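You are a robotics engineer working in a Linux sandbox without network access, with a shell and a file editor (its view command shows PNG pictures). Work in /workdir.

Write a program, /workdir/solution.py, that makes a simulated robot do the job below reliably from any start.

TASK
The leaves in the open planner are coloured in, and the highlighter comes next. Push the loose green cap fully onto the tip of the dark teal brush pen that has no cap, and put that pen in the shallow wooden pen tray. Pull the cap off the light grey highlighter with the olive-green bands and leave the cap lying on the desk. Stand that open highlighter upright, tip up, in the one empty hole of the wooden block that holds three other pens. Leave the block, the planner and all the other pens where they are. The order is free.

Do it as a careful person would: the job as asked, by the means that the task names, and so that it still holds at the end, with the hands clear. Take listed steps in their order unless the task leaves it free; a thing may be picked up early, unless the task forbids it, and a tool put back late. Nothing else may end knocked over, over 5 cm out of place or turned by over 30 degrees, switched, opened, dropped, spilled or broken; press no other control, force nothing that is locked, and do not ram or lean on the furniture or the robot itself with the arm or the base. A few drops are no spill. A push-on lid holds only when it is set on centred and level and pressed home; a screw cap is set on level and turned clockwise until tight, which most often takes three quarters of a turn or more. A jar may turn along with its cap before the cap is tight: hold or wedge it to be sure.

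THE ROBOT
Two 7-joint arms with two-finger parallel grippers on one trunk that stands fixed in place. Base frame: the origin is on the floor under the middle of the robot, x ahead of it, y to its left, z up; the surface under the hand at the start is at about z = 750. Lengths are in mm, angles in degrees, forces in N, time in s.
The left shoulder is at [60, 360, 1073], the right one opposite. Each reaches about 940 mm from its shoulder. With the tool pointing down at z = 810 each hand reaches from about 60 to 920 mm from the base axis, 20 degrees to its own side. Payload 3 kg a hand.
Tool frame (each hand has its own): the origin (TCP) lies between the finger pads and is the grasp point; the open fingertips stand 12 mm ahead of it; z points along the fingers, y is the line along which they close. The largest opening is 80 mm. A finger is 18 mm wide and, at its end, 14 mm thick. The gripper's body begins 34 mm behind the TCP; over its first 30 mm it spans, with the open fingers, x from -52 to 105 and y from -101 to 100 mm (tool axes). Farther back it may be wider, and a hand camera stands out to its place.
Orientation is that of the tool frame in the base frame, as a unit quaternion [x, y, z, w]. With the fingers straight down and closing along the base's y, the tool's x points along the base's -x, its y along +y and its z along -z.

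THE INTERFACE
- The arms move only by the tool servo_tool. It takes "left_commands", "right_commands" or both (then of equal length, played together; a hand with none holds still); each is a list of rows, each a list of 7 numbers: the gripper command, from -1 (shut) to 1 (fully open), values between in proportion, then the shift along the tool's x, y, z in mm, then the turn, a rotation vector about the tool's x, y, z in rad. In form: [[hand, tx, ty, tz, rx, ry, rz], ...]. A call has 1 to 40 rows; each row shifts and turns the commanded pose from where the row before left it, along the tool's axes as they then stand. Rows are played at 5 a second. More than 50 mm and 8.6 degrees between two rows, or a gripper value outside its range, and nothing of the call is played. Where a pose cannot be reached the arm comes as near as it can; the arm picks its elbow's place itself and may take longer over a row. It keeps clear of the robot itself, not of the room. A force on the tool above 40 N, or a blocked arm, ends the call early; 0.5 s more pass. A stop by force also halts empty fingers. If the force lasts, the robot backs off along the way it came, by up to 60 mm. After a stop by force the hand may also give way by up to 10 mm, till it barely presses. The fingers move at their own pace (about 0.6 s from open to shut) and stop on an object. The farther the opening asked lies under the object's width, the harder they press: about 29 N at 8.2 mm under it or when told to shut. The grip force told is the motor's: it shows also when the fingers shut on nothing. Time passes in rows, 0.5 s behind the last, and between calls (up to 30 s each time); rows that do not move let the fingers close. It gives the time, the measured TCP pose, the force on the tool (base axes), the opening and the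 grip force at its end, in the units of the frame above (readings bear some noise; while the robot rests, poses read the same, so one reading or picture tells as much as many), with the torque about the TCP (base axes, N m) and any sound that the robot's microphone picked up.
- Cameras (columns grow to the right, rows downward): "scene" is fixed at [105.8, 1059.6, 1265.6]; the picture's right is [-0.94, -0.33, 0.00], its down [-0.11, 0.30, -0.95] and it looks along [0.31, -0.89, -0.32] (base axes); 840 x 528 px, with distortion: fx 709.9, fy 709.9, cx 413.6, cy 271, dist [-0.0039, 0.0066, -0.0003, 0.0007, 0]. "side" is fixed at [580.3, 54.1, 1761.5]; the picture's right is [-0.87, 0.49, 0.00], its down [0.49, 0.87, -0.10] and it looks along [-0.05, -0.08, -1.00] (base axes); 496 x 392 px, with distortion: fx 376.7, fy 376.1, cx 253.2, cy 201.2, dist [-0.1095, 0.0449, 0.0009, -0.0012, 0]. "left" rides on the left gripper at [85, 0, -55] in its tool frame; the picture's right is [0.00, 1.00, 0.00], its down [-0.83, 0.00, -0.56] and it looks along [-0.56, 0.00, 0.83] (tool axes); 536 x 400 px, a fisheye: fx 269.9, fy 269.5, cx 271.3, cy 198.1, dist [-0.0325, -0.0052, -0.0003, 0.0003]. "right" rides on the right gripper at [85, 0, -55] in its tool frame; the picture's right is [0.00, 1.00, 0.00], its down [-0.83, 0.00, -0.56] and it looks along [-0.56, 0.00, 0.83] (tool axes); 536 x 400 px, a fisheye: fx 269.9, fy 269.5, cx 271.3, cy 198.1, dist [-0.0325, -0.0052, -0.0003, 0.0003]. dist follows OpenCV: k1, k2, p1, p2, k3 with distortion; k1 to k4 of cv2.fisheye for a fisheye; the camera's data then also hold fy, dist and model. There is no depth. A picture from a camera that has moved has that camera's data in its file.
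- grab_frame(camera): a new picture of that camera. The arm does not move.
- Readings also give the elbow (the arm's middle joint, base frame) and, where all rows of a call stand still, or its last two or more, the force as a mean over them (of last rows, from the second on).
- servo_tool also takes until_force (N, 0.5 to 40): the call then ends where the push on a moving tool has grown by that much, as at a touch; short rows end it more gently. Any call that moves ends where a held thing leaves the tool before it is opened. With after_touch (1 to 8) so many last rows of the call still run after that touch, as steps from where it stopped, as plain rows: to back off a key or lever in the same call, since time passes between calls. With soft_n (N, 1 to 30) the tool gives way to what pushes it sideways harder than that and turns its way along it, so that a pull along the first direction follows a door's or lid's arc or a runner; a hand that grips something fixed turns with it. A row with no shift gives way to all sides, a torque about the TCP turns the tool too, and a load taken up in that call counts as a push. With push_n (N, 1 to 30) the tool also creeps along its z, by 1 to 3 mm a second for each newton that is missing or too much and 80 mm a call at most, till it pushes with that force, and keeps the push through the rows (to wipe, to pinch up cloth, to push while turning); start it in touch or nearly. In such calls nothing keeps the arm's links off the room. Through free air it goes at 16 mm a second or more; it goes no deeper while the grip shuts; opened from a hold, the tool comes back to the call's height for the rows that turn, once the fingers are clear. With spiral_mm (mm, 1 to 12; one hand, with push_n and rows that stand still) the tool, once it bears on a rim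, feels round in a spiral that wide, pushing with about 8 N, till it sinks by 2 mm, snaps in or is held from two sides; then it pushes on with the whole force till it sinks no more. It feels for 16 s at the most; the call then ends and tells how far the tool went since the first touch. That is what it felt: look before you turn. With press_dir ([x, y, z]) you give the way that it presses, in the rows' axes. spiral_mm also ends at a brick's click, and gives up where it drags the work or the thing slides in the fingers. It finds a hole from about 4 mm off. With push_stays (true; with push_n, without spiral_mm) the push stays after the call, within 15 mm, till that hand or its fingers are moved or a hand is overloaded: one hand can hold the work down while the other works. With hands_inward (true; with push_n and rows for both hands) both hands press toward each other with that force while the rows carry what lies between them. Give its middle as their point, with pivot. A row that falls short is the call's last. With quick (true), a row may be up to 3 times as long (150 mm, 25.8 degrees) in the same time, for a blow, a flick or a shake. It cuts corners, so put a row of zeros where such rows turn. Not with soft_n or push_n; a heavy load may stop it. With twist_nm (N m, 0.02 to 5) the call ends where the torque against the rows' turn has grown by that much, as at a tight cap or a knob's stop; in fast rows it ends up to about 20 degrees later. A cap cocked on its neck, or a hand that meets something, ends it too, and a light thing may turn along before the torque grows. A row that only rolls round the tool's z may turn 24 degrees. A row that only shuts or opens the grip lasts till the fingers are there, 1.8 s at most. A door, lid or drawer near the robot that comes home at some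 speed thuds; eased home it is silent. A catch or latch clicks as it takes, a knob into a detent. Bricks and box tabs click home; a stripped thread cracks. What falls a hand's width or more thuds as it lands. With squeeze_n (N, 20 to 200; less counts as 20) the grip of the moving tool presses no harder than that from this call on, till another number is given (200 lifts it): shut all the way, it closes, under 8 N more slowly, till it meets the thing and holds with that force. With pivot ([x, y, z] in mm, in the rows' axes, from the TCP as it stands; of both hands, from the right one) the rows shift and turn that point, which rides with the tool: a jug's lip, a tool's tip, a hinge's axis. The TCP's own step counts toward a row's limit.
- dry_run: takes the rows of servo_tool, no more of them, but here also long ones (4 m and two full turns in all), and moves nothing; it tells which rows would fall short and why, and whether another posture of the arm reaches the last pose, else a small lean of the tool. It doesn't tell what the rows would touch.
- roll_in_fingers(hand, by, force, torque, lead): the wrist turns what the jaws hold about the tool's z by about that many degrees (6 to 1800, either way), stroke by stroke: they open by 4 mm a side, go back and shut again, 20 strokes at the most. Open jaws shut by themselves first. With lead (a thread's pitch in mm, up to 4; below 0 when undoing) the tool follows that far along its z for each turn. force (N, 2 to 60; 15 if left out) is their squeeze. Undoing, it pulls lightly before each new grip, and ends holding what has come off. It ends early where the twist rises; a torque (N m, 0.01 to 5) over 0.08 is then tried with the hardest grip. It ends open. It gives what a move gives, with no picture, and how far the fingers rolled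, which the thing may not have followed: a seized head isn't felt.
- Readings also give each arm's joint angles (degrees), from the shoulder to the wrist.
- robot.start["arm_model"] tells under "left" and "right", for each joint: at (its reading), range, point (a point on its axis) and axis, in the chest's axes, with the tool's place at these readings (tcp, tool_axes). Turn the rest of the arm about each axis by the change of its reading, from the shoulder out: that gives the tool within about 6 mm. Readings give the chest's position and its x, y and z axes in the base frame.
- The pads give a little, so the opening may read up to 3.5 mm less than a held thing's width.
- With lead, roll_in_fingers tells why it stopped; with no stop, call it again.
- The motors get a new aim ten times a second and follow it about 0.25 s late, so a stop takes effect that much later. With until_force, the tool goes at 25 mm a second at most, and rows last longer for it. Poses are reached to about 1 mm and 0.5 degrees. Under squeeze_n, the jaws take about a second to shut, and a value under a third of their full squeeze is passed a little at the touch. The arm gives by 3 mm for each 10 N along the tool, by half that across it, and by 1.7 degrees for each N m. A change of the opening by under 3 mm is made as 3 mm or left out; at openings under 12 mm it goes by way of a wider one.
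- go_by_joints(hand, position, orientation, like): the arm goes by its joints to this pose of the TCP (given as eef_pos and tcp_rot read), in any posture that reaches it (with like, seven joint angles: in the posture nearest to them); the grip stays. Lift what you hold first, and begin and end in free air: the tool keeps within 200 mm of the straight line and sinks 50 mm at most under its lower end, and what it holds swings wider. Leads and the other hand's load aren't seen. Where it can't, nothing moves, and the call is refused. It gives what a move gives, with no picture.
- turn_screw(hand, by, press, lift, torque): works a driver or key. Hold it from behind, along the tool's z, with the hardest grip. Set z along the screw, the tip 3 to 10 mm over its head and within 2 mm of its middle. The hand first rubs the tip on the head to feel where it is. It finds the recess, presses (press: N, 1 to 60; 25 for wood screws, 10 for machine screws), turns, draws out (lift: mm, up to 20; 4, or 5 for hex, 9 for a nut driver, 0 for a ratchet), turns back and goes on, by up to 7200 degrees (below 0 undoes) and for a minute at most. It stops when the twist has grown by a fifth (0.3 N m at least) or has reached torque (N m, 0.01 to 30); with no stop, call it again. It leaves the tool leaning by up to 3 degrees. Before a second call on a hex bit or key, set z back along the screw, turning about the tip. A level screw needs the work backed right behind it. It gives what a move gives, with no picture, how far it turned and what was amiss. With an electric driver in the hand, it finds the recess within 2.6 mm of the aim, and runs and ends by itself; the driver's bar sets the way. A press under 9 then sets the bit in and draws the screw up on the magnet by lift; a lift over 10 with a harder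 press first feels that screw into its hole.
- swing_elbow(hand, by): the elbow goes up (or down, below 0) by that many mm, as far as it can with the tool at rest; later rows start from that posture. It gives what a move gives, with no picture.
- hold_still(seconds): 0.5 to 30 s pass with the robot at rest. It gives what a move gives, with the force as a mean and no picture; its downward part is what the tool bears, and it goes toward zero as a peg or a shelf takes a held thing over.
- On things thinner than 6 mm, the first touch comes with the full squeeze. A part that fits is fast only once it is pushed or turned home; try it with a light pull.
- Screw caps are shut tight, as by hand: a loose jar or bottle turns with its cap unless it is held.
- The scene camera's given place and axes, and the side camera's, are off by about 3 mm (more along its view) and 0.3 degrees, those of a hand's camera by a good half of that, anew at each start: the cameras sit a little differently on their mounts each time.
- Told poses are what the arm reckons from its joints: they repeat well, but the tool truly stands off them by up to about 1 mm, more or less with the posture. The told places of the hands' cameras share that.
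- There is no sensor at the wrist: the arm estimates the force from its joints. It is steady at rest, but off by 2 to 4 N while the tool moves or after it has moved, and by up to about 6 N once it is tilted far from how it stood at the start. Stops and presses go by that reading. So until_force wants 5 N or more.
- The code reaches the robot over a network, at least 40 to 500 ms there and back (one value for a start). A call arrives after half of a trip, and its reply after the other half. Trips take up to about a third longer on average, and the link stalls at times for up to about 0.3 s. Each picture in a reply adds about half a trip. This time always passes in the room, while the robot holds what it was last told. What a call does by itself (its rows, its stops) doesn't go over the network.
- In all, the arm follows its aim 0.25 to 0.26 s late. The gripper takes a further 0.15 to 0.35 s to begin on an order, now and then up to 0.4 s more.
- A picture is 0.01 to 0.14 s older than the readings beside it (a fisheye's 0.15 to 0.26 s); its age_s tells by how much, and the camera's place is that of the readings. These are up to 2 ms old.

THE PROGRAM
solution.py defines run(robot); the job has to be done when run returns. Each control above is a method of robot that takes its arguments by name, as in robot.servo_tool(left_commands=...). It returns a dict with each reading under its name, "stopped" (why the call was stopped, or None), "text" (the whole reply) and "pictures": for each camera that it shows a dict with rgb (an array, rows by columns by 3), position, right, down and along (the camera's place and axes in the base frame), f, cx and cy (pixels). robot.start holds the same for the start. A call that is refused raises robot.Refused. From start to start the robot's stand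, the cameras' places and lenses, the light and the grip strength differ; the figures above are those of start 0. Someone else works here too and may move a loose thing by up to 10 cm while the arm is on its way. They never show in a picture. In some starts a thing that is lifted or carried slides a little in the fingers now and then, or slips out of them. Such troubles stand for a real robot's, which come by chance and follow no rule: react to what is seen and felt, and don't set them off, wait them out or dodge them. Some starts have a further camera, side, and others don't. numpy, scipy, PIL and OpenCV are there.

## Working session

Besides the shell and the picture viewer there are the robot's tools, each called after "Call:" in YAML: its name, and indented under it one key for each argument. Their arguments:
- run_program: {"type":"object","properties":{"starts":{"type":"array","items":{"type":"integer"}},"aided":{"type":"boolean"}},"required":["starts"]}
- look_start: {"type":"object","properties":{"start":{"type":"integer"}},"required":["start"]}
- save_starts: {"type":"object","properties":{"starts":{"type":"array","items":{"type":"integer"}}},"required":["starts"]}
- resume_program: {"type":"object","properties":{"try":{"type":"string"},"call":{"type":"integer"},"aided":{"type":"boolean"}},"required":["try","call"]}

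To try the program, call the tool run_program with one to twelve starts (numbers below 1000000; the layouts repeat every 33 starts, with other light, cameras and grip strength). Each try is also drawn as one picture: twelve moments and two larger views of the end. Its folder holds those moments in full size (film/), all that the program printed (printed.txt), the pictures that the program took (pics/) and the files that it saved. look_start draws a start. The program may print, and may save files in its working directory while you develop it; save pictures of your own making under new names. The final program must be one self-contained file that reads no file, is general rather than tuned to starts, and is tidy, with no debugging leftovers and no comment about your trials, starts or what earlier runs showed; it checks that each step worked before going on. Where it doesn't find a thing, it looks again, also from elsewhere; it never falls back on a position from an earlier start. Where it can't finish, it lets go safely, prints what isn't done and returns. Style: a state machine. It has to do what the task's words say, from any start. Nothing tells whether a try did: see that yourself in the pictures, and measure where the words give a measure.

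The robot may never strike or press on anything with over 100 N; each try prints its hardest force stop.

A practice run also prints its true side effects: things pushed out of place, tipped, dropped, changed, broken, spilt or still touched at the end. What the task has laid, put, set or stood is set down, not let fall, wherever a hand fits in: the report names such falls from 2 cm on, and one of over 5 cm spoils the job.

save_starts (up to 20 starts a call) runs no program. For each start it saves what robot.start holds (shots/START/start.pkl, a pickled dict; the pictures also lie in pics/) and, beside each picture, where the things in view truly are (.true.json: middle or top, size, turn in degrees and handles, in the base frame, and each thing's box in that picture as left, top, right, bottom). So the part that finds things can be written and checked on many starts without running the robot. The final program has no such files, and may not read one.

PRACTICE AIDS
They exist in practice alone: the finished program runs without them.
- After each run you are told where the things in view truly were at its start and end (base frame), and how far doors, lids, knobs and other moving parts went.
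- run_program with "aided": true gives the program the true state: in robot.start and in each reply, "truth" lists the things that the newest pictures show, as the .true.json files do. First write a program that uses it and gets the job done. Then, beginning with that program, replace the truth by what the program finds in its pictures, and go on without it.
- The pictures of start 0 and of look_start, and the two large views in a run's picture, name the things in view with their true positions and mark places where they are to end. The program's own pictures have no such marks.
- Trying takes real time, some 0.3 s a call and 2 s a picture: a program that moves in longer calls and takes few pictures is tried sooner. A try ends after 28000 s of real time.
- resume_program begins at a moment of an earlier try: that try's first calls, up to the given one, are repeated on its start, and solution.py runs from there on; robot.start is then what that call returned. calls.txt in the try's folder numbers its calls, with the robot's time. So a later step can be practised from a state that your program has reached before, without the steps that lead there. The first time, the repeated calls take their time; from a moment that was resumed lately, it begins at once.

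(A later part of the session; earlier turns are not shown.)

```bash
cd /workdir && wc -l src/*.py && cat dev/build.sh && cat src/p0_head.py src/p1_vision.py
```

```text
   86 src/p0_head.py
  466 src/p1_vision.py
  229 src/p2_rig.py
  748 src/p3_job.py
 1529 total
#!/bin/bash
cd /workdir; cat src/p0_head.py src/p1_vision.py src/p2_rig.py src/p3_job.py > solution.py
[ "$1" = final ] || cat dev/hook.py $2 >> solution.py
python3 -m pyflakes solution.py 2>/dev/null; python3 -c "import ast;ast.parse(open('solution.py').read())"; wc -l solution.py
"""Cap the brush pen and lay it in the tray; uncap the highlighter and stand it in the block.

Lengths are in mm, angles in degrees, forces in N.
"""
from collections import Counter, defaultdict, namedtuple
from functools import partial
from itertools import product

import cv2
import numpy as np
from scipy.optimize import least_squares
from scipy.spatial.transform import Rotation

DESK = 750.0
UP = np.array([0.0, 0.0, 1.0])
SIDES = ("left", "right")


# ---------------------------------------------------------------- geometry

def unit(vector):
    return vector / (np.linalg.norm(vector, axis=-1, keepdims=True) + 1e-9)


def level(azimuth):
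    """The level unit vector with this azimuth."""
    return np.array([np.cos(np.radians(azimuth)), np.sin(np.radians(azimuth)), 0.0])


def azimuth_of(vector):
    return np.degrees(np.arctan2(vector[1], vector[0]))


def wrap(angle):
    return (angle + 180.0) % 360.0 - 180.0


def turn(rotation_vector):
    return Rotation.from_rotvec(rotation_vector, degrees=True).as_matrix()


def attitude(heading, pitch=0.0, lean=0.0):
    """Axes with z down and x at the heading; pitch lifts x, lean rolls about the heading."""
    return Rotation.from_euler("ZXY", [heading, lean, -pitch], degrees=True).as_matrix() * [1, -1, -1]


def angles_of(axes):
    """Heading, pitch and lean: the inverse of attitude()."""
    heading, lean, pitch = Rotation.from_matrix(axes * [1, -1, -1]).as_euler("ZXY", degrees=True)
    return np.array([heading, -pitch, lean])


class Pose:
    """A place and three axes, the columns of a matrix."""

    def __init__(self, place=(0.0, 0.0, 0.0), axes=np.eye(3)):
        self.place = np.array(place, float)
        self.axes = np.array(axes, float)

    def __mul__(self, other):
        return Pose(self.outer(other.place), self.axes @ other.axes)

    def inverse(self):
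        return Pose(self.inner(np.zeros(3)), self.axes.T)

    def outer(self, points):
        return np.asarray(points) @ self.axes.T + self.place

    def inner(self, points):
        return (np.asarray(points) - self.place) @ self.axes

    def along(self, distance):
        """The point at this distance along the x axis."""
        return self.place + distance * self.axes[:, 0]

    def shifted(self, shift):
        return Pose(self.place + shift, self.axes)

    def nudged(self, change):
        """Shifted along and turned about its own axes."""
        return self * Pose(change[:3], turn(change[3:6]))


def is_upright(pose):
    return abs(pose.axes[2, 0]) > 0.8


# ---------------------------------------------------------------- pictures

# The range of each paint in log R/G, log G/B and log brightness against the desk.
PAINTS = {
    "teal": ((-1.0, -0.19), (-0.2, 0.14), (-2.4, -0.05)),
    "green": ((-0.22, -0.07), (0.14, 0.6), (-1.7, 0.1)),
    "brush": ((-0.1, 0.03), (0.0, 0.3), (-1.6, -0.15)),
    "grey": ((-0.09, 0.09), (-0.1, 0.2), (-0.75, 0.3)),
    "band": ((-0.05, 0.11), (0.33, 0.85), (-1.3, 0.3)),
    "slate": ((-0.16, -0.03), (-0.12, 0.08), (-1.1, 0.05)),
    "wood": ((0.13, 0.36), (0.3, 0.8), (-0.7, 0.6)),
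    "paper": ((-0.08, 0.05), (-0.12, 0.14), (-0.25, 9.0)),
    "pale": ((0.1, 0.19), (0.21, 0.34), (-0.3, 0.6)),
    "dark": ((-0.04, 1.0), (-1.0, 1.5), (-9.0, -0.55)),
    "dull": ((-0.4, 0.1), (0.0, 0.33), (-2.4, -0.5)),
    "olive": ((-0.15, 0.1), (0.35, 0.75), (-1.7, -0.3)),
}
ON_END = {"teal": "dull", "brush": "dull", "slate": "dull", "green": "olive"}  # upright sides take the desk's tint
PAINT_FADE = np.array([0.08, 0.1, 0.3])
DESK_TINT = np.array([0.21, 0.48])

Hand = namedtuple("Hand", "pose opening load")


def hand_boxes(opening):
    """Boxes in the tool frame that hide what lies behind them: body, pads and finger links."""
    half = opening / 2
    boxes = [((-32, -100, -100), (26, 100, -36))]
    for low, high in (((-10, half, -11), (10, half + 16, 13)), ((-10, half + 9, -40), (11, half + 29, -5))):
        boxes += [(low, high), ((low[0], -high[1], low[2]), (high[0], -low[1], high[2]))]
    return boxes


class View:
    """A picture from a hand's camera, with a map of how well each pixel matches each paint."""

    def __init__(self, side, picture, camera, hands):
        self.side, self.camera, self.hands = side, camera, hands
        self.focal = np.array([picture["f"], picture["fy"]])
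        self.centre = np.array([picture["cx"], picture["cy"]])
        self.bend = np.r_[picture["dist"][3::-1], 1.0]
        self.rgb = cv2.GaussianBlur(np.asarray(picture["rgb"], np.float32), (0, 0), 0.7)
        self.maps = self._paint_maps()

    def _rays(self):
        """Roughly the direction in which each pixel looks, in the camera's axes."""
        bearings = (np.dstack(np.indices(self.rgb.shape[:2])[::-1]) - self.centre) / self.focal
        angles = np.linalg.norm(bearings, axis=2, keepdims=True)
        return np.dstack([bearings * np.sinc(angles / np.pi), np.cos(angles)])

    def _paint_maps(self):
        logs = np.log(self.rgb + 4)
        tone = np.dstack([-np.diff(logs, axis=2), logs.mean(axis=2)])
        glare = self.rgb[..., 0] > 247
        desk = (np.abs(tone[..., :2] - DESK_TINT) < (0.17, 0.25)).all(axis=2) & (tone[..., 2] > 4) & ~glare
        desk &= self._rays() @ self.camera.axes[2] < -0.25  # in warm light the walls have much the same tint
        tone -= np.median(tone[desk], axis=0) - np.r_[DESK_TINT, 0] if desk.mean() > 0.02 else (0, 0, 4.8)
        tone[glare, 0] = 0.45 * tone[glare, 1]
        maps = {}
        for name, ranges in PAINTS.items():
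            low, high = np.transpose(ranges)
            maps[name] = np.clip(1 - np.maximum(low - tone, tone - high) / PAINT_FADE, 0, 1).prod(axis=2)
        maps["thing"] = 1 - np.maximum(maps["wood"], maps["paper"])
        slope = sum(cv2.Sobel(logs, -1, k, 1 - k, scale=0.125) ** 2 for k in (0, 1)).mean(axis=2)
        maps["edge"] = slope / (slope + 0.04 ** 2)
        maps["shade"] = np.clip(0.3 + (cv2.GaussianBlur(tone[..., 2], (0, 0), 4) - tone[..., 2]) / 0.2, 0, 1)
        return {name: image.astype(np.float32) for name, image in maps.items()}

    def project(self, points, camera=None):
        rays = (camera or self.camera).inner(points)
        aside = np.hypot(rays[..., :1], rays[..., 1:2]) + 1e-9
        angle = np.arctan2(aside, rays[..., 2:])
        return rays[..., :2] / aside * angle * np.polyval(self.bend, angle ** 2) * self.focal + self.centre

    def paint_at(self, paint, points):
        return sample(self.maps[paint], self.project(points))

    def sees(self, points, through=None):
        """Which points lie in the picture, hidden neither by a hand nor by its load (but for hand `through`)."""
        pixels = self.project(points)
        seen = ((pixels > 2) & (pixels < np.array(self.rgb.shape[1::-1]) - 3)).all(axis=-1)
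        seen &= unit(self.camera.inner(points))[..., 2] > 0.52
        for side, hand in self.hands.items():
            blinds = [(hand.pose, box) for box in hand_boxes(hand.opening)]
            if hand.load and side != through:
                rod = hand.load.shape
                blinds.append((hand.pose * hand.load.pose, ((rod.rear, -7, -5), (rod.front, 7, 5))))
            for frame, (low, high) in blinds:
                eye = frame.inner(self.camera.place)
                rays = frame.inner(points) - eye + 1e-9
                first, second = (low - eye) / rays, (high - eye) / rays
                enter, leave = np.minimum(first, second).max(axis=-1), np.maximum(first, second).min(axis=-1)
                seen &= (enter > leave) | (enter > 1) | (leave < 0)
        return seen

    def pixel_size(self, point):
        return np.linalg.norm(point - self.camera.place) / self.focal[0]


def sample(image, pixels):
    pixels = np.asarray(pixels, np.float32)
    return cv2.remap(image, pixels[..., 0], pixels[..., 1], cv2.INTER_LINEAR)


def grid(xs, ys, z):
    """Points on a level plane, as an array of len(xs) by len(ys)."""
    return np.stack(np.meshgrid(xs, ys, [z], indexing="ij"), axis=-1)[:, :, 0].astype(float)


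# ---------------------------------------------------------------- shapes
#
# A shape gives, in its own frame and for a camera at `eye`,
#   probes: groups of points that show a paint (weight above 0) or don't (below 0),
#   marks:  points on its outline, each with the directions across and along the outline.
# A search over a whole picture starts from its `key`, a point and a paint, with the origin at
# height `rest` over the desk; it goes in steps of `grain` and through `sweep` degrees, and a
# score of `enough` counts as found.

Probe = namedtuple("Probe", "paint weight points")


class Rod:
    """A pen or a cap: a radius and paints along its x axis; a telltale paint sets it apart from look-alikes."""

    rest, grain, sweep, slack = 10.0, 2.0, 360, (4, 3, 6, 0, 4, 3)

    def __init__(self, name, profile, paints, key, enough, girth_slack=0.01, telltale=None):
        self.name, self.profile, self.paints, self.telltale = name, profile, paints, telltale
        self.enough, self.girth_slack = enough, girth_slack
        self.key = next((np.array([key, 0.0, 0.0]), paint) for low, high, paint in paints if low <= key <= high)
        self.stations, self.radii = np.transpose(profile)
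        self.rear, self.front = self.stations[[0, -1]]
        self.length = self.front - self.rear

    def capped(self, name, cap, middle, key, telltale=None):
        """This pen with the middle of a cap at the given station."""
        mouth = middle + cap.rear
        profile = [(s, r) for s, r in self.profile if s <= mouth] + [(s + middle + 0.01, r) for s, r in cap.profile]
        paints = [(low, min(high, mouth), paint) for low, high, paint in self.paints if low < mouth]
        paints += [(low + middle, high + middle, paint) for low, high, paint in cap.paints]
        return Rod(name, profile, paints, key, self.enough, cap.girth_slack, telltale)

    def beyond(self, station):
        """The part of this pen between a station and its tip."""
        profile = [(station, self.radius(station))] + [(s, r) for s, r in self.profile if s > station]
        paints = [(max(low, station), high, paint) for low, high, paint in self.paints if high > station]
        return Rod(self.name, profile, paints, self.key[0][0], self.enough)

    def radius(self, station):
        return np.interp(station, self.stations, self.radii)

    def _surface(self, eye, stations, across, extra=0.0):
        """Points on the side that faces the eye; across runs from -1 to 1 between the outlines."""
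        facing = unit(eye * [0, 1, 1])
        sideways = np.cross([1, 0, 0], facing)
        stations = np.asarray(stations, float)[:, None]
        radius = self.radius(stations) + extra
        return np.vstack([stations * [1, 0, 0] + radius * (k * sideways + np.sqrt(1 - k * k) * facing)
                          for k in across])

    def _end(self, eye, outward, beyond=0.0):
        """Where the outline crosses the axis at the rear (outward -1) or the front (1)."""
        stations, rims = np.tile(self.stations, 2), np.r_[self.radii, -self.radii]
        last = np.argmax(outward * np.arctan2(stations - eye[0], np.hypot(*eye[1:]) - rims))
        return np.array([[stations[last] + outward * beyond, 0, 0]]) + rims[last] * unit(eye * [0, 1, 1])

    def probes(self, eye, pixel, lying):
        margin = 0.8 + 1.2 * pixel
        groups = []
        for low, high, paint in self.paints:
            count = int(np.clip((high - low) / 4, 2, 24))
            stations = low + (high - low) * (np.arange(count) + 0.5) / count
            weight = np.sqrt(high - low) * (2.2 if paint == self.telltale else 1)
            groups.append(Probe(paint, weight, self._surface(eye, stations, (-0.5, 0, 0.5))))
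            groups.append(Probe(paint, -0.7 * weight, self._surface(eye, stations, (-1, 1), margin)))
        for outward, paint in ((-1, self.paints[0][2]), (1, self.paints[-1][2])):
            groups.append(Probe(paint, -4.0, np.vstack([self._end(eye, outward, margin + k) for k in (0, 2, 5)])))
        outline = self._surface(eye, np.linspace(self.rear + 1, self.front - 1, 24), (-1, 1))
        groups.append(Probe("edge", 0.5 * credit(groups), outline))
        for outward in (-1, 1) if lying else ():
            beyond = [self._end(eye, outward, margin + k) + [0, y, 0] for k in (1, 4, 8, 13) for y in (-4, 0, 4)]
            groups.append(Probe("thing", -0.3 * credit(groups), np.vstack(beyond)))
        return groups

    def marks(self, eye):
        # Stations at even steps in the picture, and none at a shoulder.
        distance = np.hypot(*eye[1:])
        bearings = np.arctan2([self.rear + 2 - eye[0], self.front - 2 - eye[0]], distance)
        stations = eye[0] + distance * np.tan(np.arange(*bearings, 0.015))
        stations = stations[np.abs(self.radius(stations + 1.5) - self.radius(stations - 1.5)) < 0.75]
        sides = self._surface(eye, stations, (-1, 1))
        rings = [a[1] for a, b in zip(self.paints, self.paints[1:]) if a[2] != b[2] and a[1] == b[0]]
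        crossings = np.vstack(3 * [self._end(eye, -1), self._end(eye, 1)] + [self._surface(eye, rings, (-0.3, 0, 0.3))])
        ahead = self._surface(eye, stations + 1, (-1, 1)) - sides
        sideways = np.cross([1, 0, 0], unit(eye * [0, 1, 1]))
        return (np.vstack([sides, crossings]), np.vstack([unit(sides * [0, 1, 1]), [[1, 0, 0]] * len(crossings)]),
                np.vstack([ahead, [sideways] * len(crossings)]))


def rectangle(half_x, half_y, z, count, middle_x=0.0):
    """Points round a level rectangle, each with the directions out of it and along its side."""
    points, directions = [], []
    for k in np.linspace(-1, 1, count + 2)[1:-1]:
        for sign in (-1, 1):
            points += [(middle_x + sign * half_x, k * half_y, z), (middle_x + k * half_x, sign * half_y, z)]
            directions += [(sign, 0, 0), (0, sign, 0)]
    return np.array(points), np.array(directions, float), np.cross(UP, directions)


class Tray:
    """The shallow pen tray, its x axis along the pens."""

    name, enough, girth_slack = "pen tray", 0.7, 0.0
    rest, grain, sweep, slack = 0.0, 4.0, 180, (4, 4, 0, 0, 0, 1.5)
    half, wall, floor, top = np.array([104.0, 125.0]), 5.0, 5.0, 16.0
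    key = (np.array([99.0, 120.0, 16.0]), "edge")

    def ring(self, outside, count=10):
        return rectangle(*(self.half + outside), self.top, count)

    def probes(self, eye, pixel, lying):
        rim = self.ring(-self.wall / 2)[0]
        return [Probe("edge", 1.0, self.ring(-self.wall)[0]), Probe("shade", 1.0, self.ring(-self.wall - 2)[0]),
                Probe("wood", 0.7, rim), Probe("edge", 0.5, self.ring(0)[0]), Probe("shade", -1.0, rim),
                Probe("edge", -1.0, self.ring(10)[0]), Probe("wood", 0.5, self.ring(22)[0])]

    def marks(self, eye):
        return self.ring(-self.wall, 20)


class Block:
    """The wooden block, its x axis along the row of holes and toward the empty one."""

    name, enough, girth_slack = "wooden block", 0.8, 0.0
    rest, grain, sweep, slack = 0.0, 2.5, 360, (3, 3, 0, 0, 0, 3)
    half, top, depth, pen_top = np.array([56.0, 23.0]), 58.0, 54.0, 140.0
    hole, hole_half, pens = np.array([39.0, 0.0, 58.0]), 7.0, (-39.0, -13.0, 13.0)
    key = (hole, "dark")

    def rim(self, outside, count):
        return rectangle(self.hole_half + outside, self.hole_half + outside, self.top, count, self.hole[0])

    def probes(self, eye, pixel, lying):
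        shafts = np.array([(x, 0, z) for x in self.pens for z in np.linspace(self.top + 8, self.pen_top - 6, 7)])
        beside = np.cross(UP, unit((eye - shafts) * [1, 1, 0]))
        return [Probe("dark", 1.0, self.rim(-3.5, 2)[0]), Probe("dark", 1.0, shafts[:14]),
                Probe("pale", 2.0, self.rim(4.0, 3)[0]), Probe("thing", 1.0, shafts[14:]),
                Probe("teal", -2.0, shafts), Probe("edge", 1.0, self.rim(0, 3)[0]),
                Probe("edge", 1.0, np.vstack([shafts - 5.5 * beside, shafts + 5.5 * beside])),
                Probe("pale", 2.0, rectangle(*(self.half - 5), self.top, 6)[0]),
                Probe("wood", 1.0, rectangle(*(self.half + 12), self.top, 6)[0])]

    def marks(self, eye):
        return [np.vstack(pair) for pair in zip(self.rim(0, 5), rectangle(*self.half, self.top, 3))]

    def solid(self):
        """Points on the block and its pens, to keep the hands away from."""
        pens = [(x, 0, z) for x in self.pens for z in np.linspace(self.top, self.pen_top, 9)]
        return np.vstack([rectangle(*self.half, z, 9)[0] for z in (15, 35, self.top)] + [pens])


PEN = Rod("brush pen",
          [(-89, 3.9), (-45, 4.95), (0, 5.05), (51, 5.05), (51.1, 4.25), (62, 4.25), (63.5, 4.4), (77.6, 2.6),
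           (77.7, 2.45), (84, 1.6), (89.2, 0.35)],
          [(-89, -75, "teal"), (-75, 51, "teal"), (51, 77.6, "teal"), (77.6, 87, "brush")],
          key=0, enough=0.8, telltale="brush")
PEN_CAP = Rod("green cap", [(-24, 6.7), (0, 6.5), (22, 6.1), (23.6, 5.5)],
              [(-24, -7.2, "teal"), (-7.2, 23.6, "green")], key=8, enough=0.8, girth_slack=0.04)
MARKER = Rod("open highlighter",
             [(-62.5, 3.8), (-59.5, 4.9), (-52, 5.35), (37.2, 5.5), (37.3, 4.35), (45, 4.35), (52, 3.65), (55, 3.1),
              (55.1, 2.05), (61.5, 1.4)],
             [(-62.5, 10, "grey"), (10, 15.4, "band"), (15.4, 19.1, "grey"), (19.1, 24.5, "band"),
              (24.5, 28, "grey"), (28, 33.5, "band"), (33.5, 55, "grey"), (55, 61.5, "band")], key=22, enough=0.7)
MARKER_CAP = Rod("highlighter's cap", [(-18, 5.75), (18, 5.55)], [(-18, 10, "slate"), (13.5, 18, "slate")],
                 key=-4, enough=0.7, girth_slack=0.02)
PEN_CAP_SEAT, MARKER_CAP_SEAT = 75.0, 55.4
CAPPED_PEN = PEN.capped("capped brush pen", PEN_CAP, PEN_CAP_SEAT, key=83, telltale="green")
CAPPED_MARKER = MARKER.capped("highlighter", MARKER_CAP, MARKER_CAP_SEAT, key=22)
TRAY, BLOCK = Tray(), Block()


# ---------------------------------------------------------------- fitting shapes to pictures

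# A shape with a guess at its pose (in the base frame, or in the tool frame of `hand`) and the
# slack of that guess: shifts along and turns about the shape's own axes. A `crowded` one may
# lie against or on top of other things.
Guess = namedtuple("Guess", "shape pose slack hand crowded", defaults=[None, False])
Edges = namedtuple("Edges", "points outward pixels normals weights")
Sighting = namedtuple("Sighting", "view guess pose edges score outline share", defaults=[0, 0, 0])

CAMERA_SLACK = np.array([1.5, 1.5, 1.5, 0.2, 0.2, 0.2])
SWELL_SLACK = 0.25  # pixels by which blur makes outlines swell or shrink


def carrier(view, guess):
    return view.hands[guess.hand].pose if guess.hand else Pose()


def visible(view, guess, pose, points):
    """A held thing lies midway between the pads, wherever the camera's error seems to put it."""
    if guess.hand:
        pose = Pose(pose.place * [1, 0, 1], pose.axes)
    return view.sees((carrier(view, guess) * pose).outer(points), through=guess.hand)


def credit(groups):
    return sum(max(group.weight, 0) for group in groups) + 1e-6


def probes_for(guess, eye, pixel, lying):
    repaint = {} if lying or guess.hand else ON_END
    return [Probe(repaint.get(paint, paint), weight, points)
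            for paint, weight, points in guess.shape.probes(eye, pixel, lying)
            if not guess.crowded or weight > 0 or paint == guess.shape.key[1]]


def visible_probes(view, guess, pose):
    """The probes that the camera can see, and their share of all."""
    placed = carrier(view, guess) * pose
    eye = placed.inner(view.camera.place)
    lying = not guess.hand and not is_upright(placed)
    groups = probes_for(guess, eye, view.pixel_size(placed.place), lying)
    seen = np.split(visible(view, guess, pose, np.vstack([group.points for group in groups])),
                    np.cumsum([len(group.points) for group in groups]))
    kept = []
    for (paint, weight, points), mask in zip(groups, seen):
        if guess.hand:  # at a grazing angle a pen only mirrors the desk, and end on it has no sides
            mask = mask & (np.abs(unit(points - eye)[:, 0]) < (0.93 if paint == "edge" else 0.79))
        if mask.any():
            kept.append(Probe(paint, weight * mask.mean(), points[mask]))
    return kept, credit(kept) / credit(groups)


def match(view, groups, pose, changes):
    """For each change of the pose, how well the picture shows the probes: 1 at best."""
    turns = turn(changes[:, 3:6])
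    total = np.zeros(len(changes))
    for group in groups:
        points = pose.outer(group.points @ turns.transpose(0, 2, 1) + changes[:, None, :3])
        total += group.weight * view.paint_at(group.paint, points).mean(axis=1)
    return total / credit(groups)


def settle(view, guess):
    """The pose near the guess that matches the picture best, by ever narrower random sampling."""
    random = np.random.default_rng(0)
    start = carrier(view, guess) * guess.pose
    mean, spread = np.zeros(6), np.eye(6)
    for _ in range(14):
        groups, _ = visible_probes(view, guess, guess.pose.nudged(mean * guess.slack))
        tries = random.multivariate_normal(mean, spread, 400)
        merit = match(view, groups, start, tries * guess.slack) - 0.006 * (tries ** 2).sum(axis=1)
        best = tries[np.argsort(-merit)[:25]]
        mean, spread = best.mean(axis=0), 0.7 * np.cov(best.T) + 0.3 * spread
    return guess.pose.nudged(mean * guess.slack)


def find_edges(view, guess, pose):
    """For each visible mark, the strongest edge near where the pose puts it."""
    placed = carrier(view, guess) * pose
    points, across, along = guess.shape.marks(placed.inner(view.camera.place))
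    seen, outward = visible(view, guess, pose, points), across[:, 0] == 0
    pixels, beside, ahead = (view.project(placed.outer(points + step)) for step in (0, across, along))
    tangents = unit(ahead - pixels)
    normals = beside - pixels - ((beside - pixels) * tangents).sum(axis=1, keepdims=True) * tangents
    # The search goes 5 pixels either way, and at least 3 mm for an end or a ring.
    strides = unit(normals) * np.maximum(0.6 * np.linalg.norm(normals, axis=1) * ~outward, 1)[:, None]
    steps = np.arange(-5.0, 5.1, 0.25)
    colours = sample(view.rgb, pixels[:, None] + steps[:, None] * strides[:, None])
    slope = np.linalg.norm(colours[:, 4:] - colours[:, :-4], axis=2)
    steps = steps[2:-2]
    peak = np.argmax(slope * np.exp(-(steps / 3.0) ** 2 / 2), axis=1)
    near = np.abs(steps - steps[peak, None]) <= 1.5
    strength = (slope * near).max(axis=1)
    crest = np.maximum(slope - 0.6 * strength[:, None], 0) * near + 1e-9
    pixels = pixels + ((crest * steps).sum(axis=1) / crest.sum(axis=1))[:, None] * strides
    return Edges(*(column[seen] for column in (points, outward, pixels, unit(normals), strength / (strength + 15))))


def fuse(sightings, cameras_err=True):
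    """The poses that explain the edges of all the sightings at once, one for each shape."""
    guesses = {s.guess.shape: s.guess for s in sightings}
    sides = sorted({s.view.side for s in sightings})
    slack = np.array([np.r_[g.slack, g.shape.girth_slack] for g in guesses.values()]
                     + [np.r_[CAMERA_SLACK * cameras_err, SWELL_SLACK]] * len(sides))

    def changes_of(x):
        return dict(zip([*guesses, *sides], x.reshape(slack.shape) * slack))

    def misfit(x, softness):
        changes, parts = changes_of(x), [x]
        for view, guess, _, edges, *_ in sightings:
            change, error = changes[guess.shape], changes[view.side]
            pose = carrier(view, guess) * guesses[guess.shape].pose.nudged(change)
            points = pose.outer(edges.points * (1 + change[6] * np.array([0, 1, 1])))
            off = ((view.project(points, view.camera.nudged(error)) - edges.pixels) * edges.normals).sum(axis=1)
            off += error[6] * edges.outward
            parts.append(edges.weights * np.sign(off) * softness * np.sqrt(np.log1p((off / softness) ** 2)) / 0.8)
        return np.concatenate(parts)

    x = np.zeros(slack.size)
    for softness in (6.0, 0.8):
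        x = least_squares(misfit, x, args=(softness,), max_nfev=15).x
    return {shape: guess.pose.nudged(changes_of(x)[shape]) for shape, guess in guesses.items()}


def sight(view, guess, search=True):
    """Look for a shape near a guess in one picture; without a search, only its edges are followed."""
    loose = guess._replace(slack=np.hypot(guess.slack, [1.5, 1.5, 1.0, 0, 0.2, 0.2]))
    pose = settle(view, loose) if search else guess.pose
    for _ in range(2):
        near = loose._replace(pose=pose, slack=np.minimum(loose.slack, 3))
        pose = fuse([Sighting(view, near, pose, find_edges(view, guess, pose))], False)[guess.shape]
    groups, share = visible_probes(view, guess, pose)
    score, outline = (match(view, some, carrier(view, guess) * pose, np.zeros((1, 6)))[0]
                      for some in (groups, [group for group in groups if group.paint == "edge"]))
    return Sighting(view, guess, pose, find_edges(view, guess, pose), score, outline, share)


def shows(sighting):
    """Whether a thing is where it was expected; from close by, glare may wash out its paints but not its outline."""
    return sighting.score + sighting.outline > 0.95


def is_confirmed(sighting, views):
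    """Whether a thing shows in most of the pictures that cover its place, and in two at least."""
    again = (sight(view, sighting.guess._replace(pose=sighting.pose)) for view in views)
    verdicts = [shows(s) for s in again if s.share > 0.7]
    return sum(verdicts) >= max(2, 0.6 * len(verdicts))


def scan(view, shape, pitch=0.0, crowded=False, count=3):
    """Sightings of a shape anywhere on the desk in a picture; with a pitch of 90 either way it stands on end."""
    stance = Pose((0, 0, 2 - shape.rest - shape.rear), attitude(0, pitch)) if pitch else Pose((0, 0, 8 * crowded))
    key, paint = stance.outer(shape.key[0]), (ON_END if pitch else {}).get(shape.key[1], shape.key[1])
    span = np.arange(-400, 400, shape.grain)
    cells = grid(view.camera.place[0] + span, view.camera.place[1] + span, DESK + shape.rest + key[2])
    seeds = cells[view.paint_at(paint, cells) > 0.4]
    seeds = seeds[view.sees(seeds) & (np.linalg.norm(seeds - view.camera.place, axis=1) < 520)]
    if not len(seeds):
        return []
    seeds = np.random.default_rng(0).permutation(seeds)[:4000]
    guess = Guess(shape, stance, shape.slack, crowded=crowded)
    eye = stance.inner((250, 0, 300) if pitch else (0, 0, 400))
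    groups = [group._replace(points=stance.outer(group.points)) for group in probes_for(guess, eye, 1.0, not pitch)]
    sieves = [group for group in groups if group.weight > 0][:4]
    reach = max(np.linalg.norm(group.points - key, axis=1).max() for group in groups)
    changes = []
    for heading in np.arange(0, shape.sweep, np.degrees(2 * shape.grain / reach)):
        axes = turn(heading * UP)
        places, merit = seeds - axes @ key, 0.0
        for (paint, _, points), keep in zip(sieves, (1200, 400, 150, 60)):
            merit = merit + view.paint_at(paint, places[:, None] + points[::len(points) // 7 + 1] @ axes.T).mean(axis=1)
            best = np.argsort(-merit)[:keep]
            places, merit = places[best], merit[best]
        changes.append(np.hstack([places, np.tile(heading * UP, (len(places), 1))]))
    changes = np.vstack(changes)
    merit = match(view, groups, Pose(), changes)
    found = []
    while len(found) < count and merit.max() > 0.3:
        best = changes[np.argmax(merit)]
        found.append(sight(view, guess._replace(pose=Pose().nudged(best) * stance)))
        same = (np.linalg.norm(changes[:, :2] - best[:2], axis=1) < 20) & (np.abs(wrap(changes[:, 5] - best[5])) < 30)
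        merit[same] = 0
    return sorted(found, key=lambda s: -s.score)
```

```bash
cd /workdir && cat src/p2_rig.py
```

```text
# ---------------------------------------------------------------- the arms

SHOULDERS = {"left": np.array([60.0, 360.0, 0.0]), "right": np.array([60.0, -360.0, 0.0])}
INWARD = {"left": 270.0, "right": 90.0}  # the heading of a level hand that points at the other one
OUTWARD = {"left": 1.0, "right": -1.0}  # the sign of y on a hand's own side
RESTS = {"left": (690.0, 100.0), "right": (650.0, -280.0)}
EASY_SPAN, FULL_SPAN, FULL_TWIST = 770.0, 840.0, 172.0
BERTH = 220.0  # the least distance at which two hands can turn freely
WIDE, SHUT = 80.0, 0.0
GENTLE, FIRM = 20.0, 200.0  # limits of the squeeze
FINGERTIP, FINGER_HALF, WRIST = 12.0, 9.0, 210.0


class Trouble(Exception):
    """A step did not work as it should."""


class Blocked(Trouble):
    """An arm could not follow its rows."""


def other(side):
    return SIDES[side == "left"]


def is_level(pose):
    return pose.axes[2, 2] > -0.5


def span(side, point):
    """The level distance of a point from a shoulder."""
    return np.linalg.norm((point - SHOULDERS[side])[..., :2], axis=-1)


def easy_heading(side, point):
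    """The heading of a hand that points down over this point with its wrist in mid range."""
    return azimuth_of(point - SHOULDERS[side]) + (135.0 if side == "left" else 225.0)


def steering(side, pose):
    """Heading, pitch and lean, the heading counted within the range through which the wrist turns."""
    angles = angles_of(pose.axes)
    middle = INWARD[side] if is_level(pose) else easy_heading(side, pose.place)
    angles[0] = middle + wrap(angles[0] - middle)
    return angles


def twist(side, pose):
    """How far a pose turns the wrist from mid range."""
    return abs(steering(side, pose)[0] - easy_heading(side, pose.place))


def backed(pose, distance):
    return pose.shifted(-distance * pose.axes[:, 2])


def strain(side, pose):
    """The cost of a pose that twists the wrist or all but stretches the arm."""
    return twist(side, pose) + 10 * max(span(side, backed(pose, WRIST).place) + 30 - FULL_SPAN, 0)


def raised(side, pose):
    """The pose well within reach, at a height where the hand and its load clear all that is on the desk."""
    rise = max(DESK + (260 if is_level(pose) else 190) - pose.place[2], 0)
    wrist = backed(pose, WRIST).place
    beyond = max(span(side, wrist) - EASY_SPAN, 0)
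    return pose.shifted(rise * UP - beyond * level(azimuth_of(wrist - SHOULDERS[side])))


def resting(side, hand_level):
    """Where a hand waits, and tips between pointing down and level: far from the desk's edges."""
    axes = attitude(INWARD[side], 90) if hand_level else attitude(INWARD[side] - 45 * OUTWARD[side])
    return raised(side, Pose((*RESTS[side], DESK), axes))


class Rig:
    """Both arms, what they hold and what the microphone heard."""

    def __init__(self, robot):
        self.robot, self.reading = robot, robot.start
        self.grips = dict.fromkeys(SIDES, WIDE)
        self.loads = dict.fromkeys(SIDES)
        self.dropped, self.sounds = {}, ""
        self.mounts = {}
        for side in SIDES:
            picture = robot.start["pictures"][side]
            camera = Pose(picture["position"], np.transpose([picture[axis] for axis in ("right", "down", "along")]))
            self.mounts[side] = self.pose(side).inverse() * camera

    def pose(self, side):
        return Pose(self.reading[side + "_eef_pos"], Rotation.from_quat(self.reading[side + "_tcp_rot"]).as_matrix())

    def opening(self, side):
        return self.reading[side + "_opening"]

    def load_pose(self, side):
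        return self.pose(side) * self.loads[side].pose

    def tool_for(self, side, pose):
        """The pose of the tool that gives its load this pose."""
        return pose * self.loads[side].pose.inverse()

    def look(self, side):
        picture = self._call(self.robot.grab_frame, camera=side)["pictures"][side]
        hands = {name: Hand(self.pose(name), self.opening(name), self.loads[name]) for name in SIDES}
        return View(side, picture, self.pose(side) * self.mounts[side], hands)

    def _call(self, control, **arguments):
        try:
            reply = control(**arguments)
        except self.robot.Refused as refusal:
            raise Trouble(f"a call was refused: {refusal}") from refusal
        self.sounds += " ".join(line for line in reply["text"].splitlines() if line.startswith("heard"))
        return reply

    def _rows(self, side, path, stride, swing=7.5):
        rows, here = [], self.pose(side)
        for goal in path:
            start, angles = here.place, steering(side, here)
            shift, change = goal.place - start, steering(side, goal) - angles
            count = int(np.ceil(max(np.linalg.norm(shift) / stride, np.linalg.norm(change) / swing, 0.1)))
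            for part in np.arange(1, count + 1) / count:
                there = Pose(start + part * shift, attitude(*(angles + part * change)))
                step, here = here.inverse() * there, there
                rows.append([*step.place, *Rotation.from_matrix(step.axes).as_rotvec()])
        return rows

    def _commands(self, side, rows):
        return {side + "_commands": [[self.grips[side] / 40 - 1, *map(float, row)] for row in rows]}

    def _play(self, rows, still, **options):
        """Play rows and then some that stand still; gives the reason if that ended early."""
        count = max(map(len, rows.values())) + still
        for first in range(0, count, 40):
            commands = {}
            for side, own in rows.items():
                commands.update(self._commands(side, (own + [[0] * 6] * (count - len(own)))[first:first + 40]))
            self.reading = self._call(self.robot.servo_tool, **commands, **options)
            self.check_loads()
            if "out of reach" in self.reading["text"]:
                raise Blocked("an arm cannot go where it was sent")
            if self.reading["stopped"]:
                return self.reading["stopped"]
        return None

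    def check_loads(self):
        lost = [side for side in SIDES if self.loads[side] and self.opening(side) < 4]
        for side in lost:
            self.dropped[self.loads[side].shape] = self.load_pose(side)
            self.loads[side] = None
        if lost:
            raise Trouble(f"the {lost[0]} hand has lost its load")

    def move(self, paths, stride=35.0):
        """Lead one hand or both straight from each pose of its path to the next."""
        stopped = self._play({side: self._rows(side, path, stride) for side, path in paths.items()}, still=2)
        if stopped:
            raise Trouble(stopped)

    def shift(self, side, shift, stride=15.0):
        self.move({side: [self.pose(side).shifted(shift)]}, stride)

    def touch(self, side, goal, force=5.0, stride=1.0):
        """Creep toward a pose; true if the hand or its load met something on the way."""
        return bool(self._play({side: self._rows(side, [goal], stride)}, still=0, until_force=force))

    def jaws(self, side, opening, squeeze=FIRM):
        self.grips[side] = opening
        if self._play({side: []}, still=4, squeeze_n=squeeze):
            self._play({side: []}, still=4)

    def release(self, side):
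        self.loads[side] = None
        self.jaws(side, min(self.opening(side) + 13, WIDE))

    def route(self, side, goal):
        here = self.pose(side)
        tipping = [resting(side, is_level(pose)) for pose in (here, goal)] if is_level(here) != is_level(goal) else []
        return [raised(side, here), *tipping, raised(side, goal), goal]

    def lead(self, side, poses):
        """By how much a hand stands farther to its own side than all these poses."""
        return min(OUTWARD[side] * (self.pose(side).place[1] - pose.place[1]) for pose in poses)

    def travel(self, goals):
        """Take the hands up, across and down to their goals; one that has none or is in the way makes way first."""
        if self.lead("left", [self.pose("right")]) < BERTH:
            self.part()
        for side, goal in goals.items():
            route = self.route(side, goal)
            if other(side) not in goals or self.lead(other(side), route) < BERTH:
                self.make_way(other(side), route)
        self.move({side: self.route(side, goal) for side, goal in goals.items()})

    def make_way(self, side, poses, gap=1.5 * BERTH):
        """Take a hand up and to its rest, or so much farther out that it keeps this gap from the poses."""
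        here, outward = self.pose(side), OUTWARD[side]
        out = max(outward * RESTS[side][1], *(outward * pose.place[1] + gap for pose in poses))
        goal = resting(side, is_level(here) and out < 440)
        goal.place[1] = outward * out
        if outward * here.place[1] < out - 25 or here.place[2] < goal.place[2] - 25:
            self.move({side: self.route(side, goal)})

    def part(self):
        """Take the hands apart, the higher one first; one that is held up steps out and tries again."""
        for side in sorted(SIDES, key=lambda side: -self.pose(side).place[2]):
            gap = BERTH * (0.7 if is_level(self.pose(side)) else 1.5)
            try:
                self.make_way(side, [self.pose(other(side))], gap)
            except Blocked:
                self.shift(side, (0, 60 * OUTWARD[side], 40))
                self.make_way(side, [self.pose(other(side))], gap)

    def untwist(self, side):
        """Bring a shoulder that has wound itself up over many moves back to mid range."""
        if abs(self.reading[side + "_joint angles"][2]) > 80:
            self.shift(side, 70 * UP, stride=25)
            place, rotation, joints = (self.reading[side + key] for key in ("_eef_pos", "_tcp_rot", "_joint angles"))
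            self.reading = self._call(self.robot.go_by_joints, hand=side, position=place, orientation=rotation,
                                      like=[0, 20, 0, *joints[3:]])
            self.check_loads()

    def reaches(self, side, goal):
        """Whether a hand can come to a pose along its fingers, with a little reach to spare."""
        goal = goal.shifted(6 * level(azimuth_of(goal.place - SHOULDERS[side])))
        rows = self._rows(side, self.route(side, backed(goal, 60)) + [goal], stride=200, swing=30)
        return "would fall short" not in self._call(self.robot.dry_run, **self._commands(side, rows))["text"]
```

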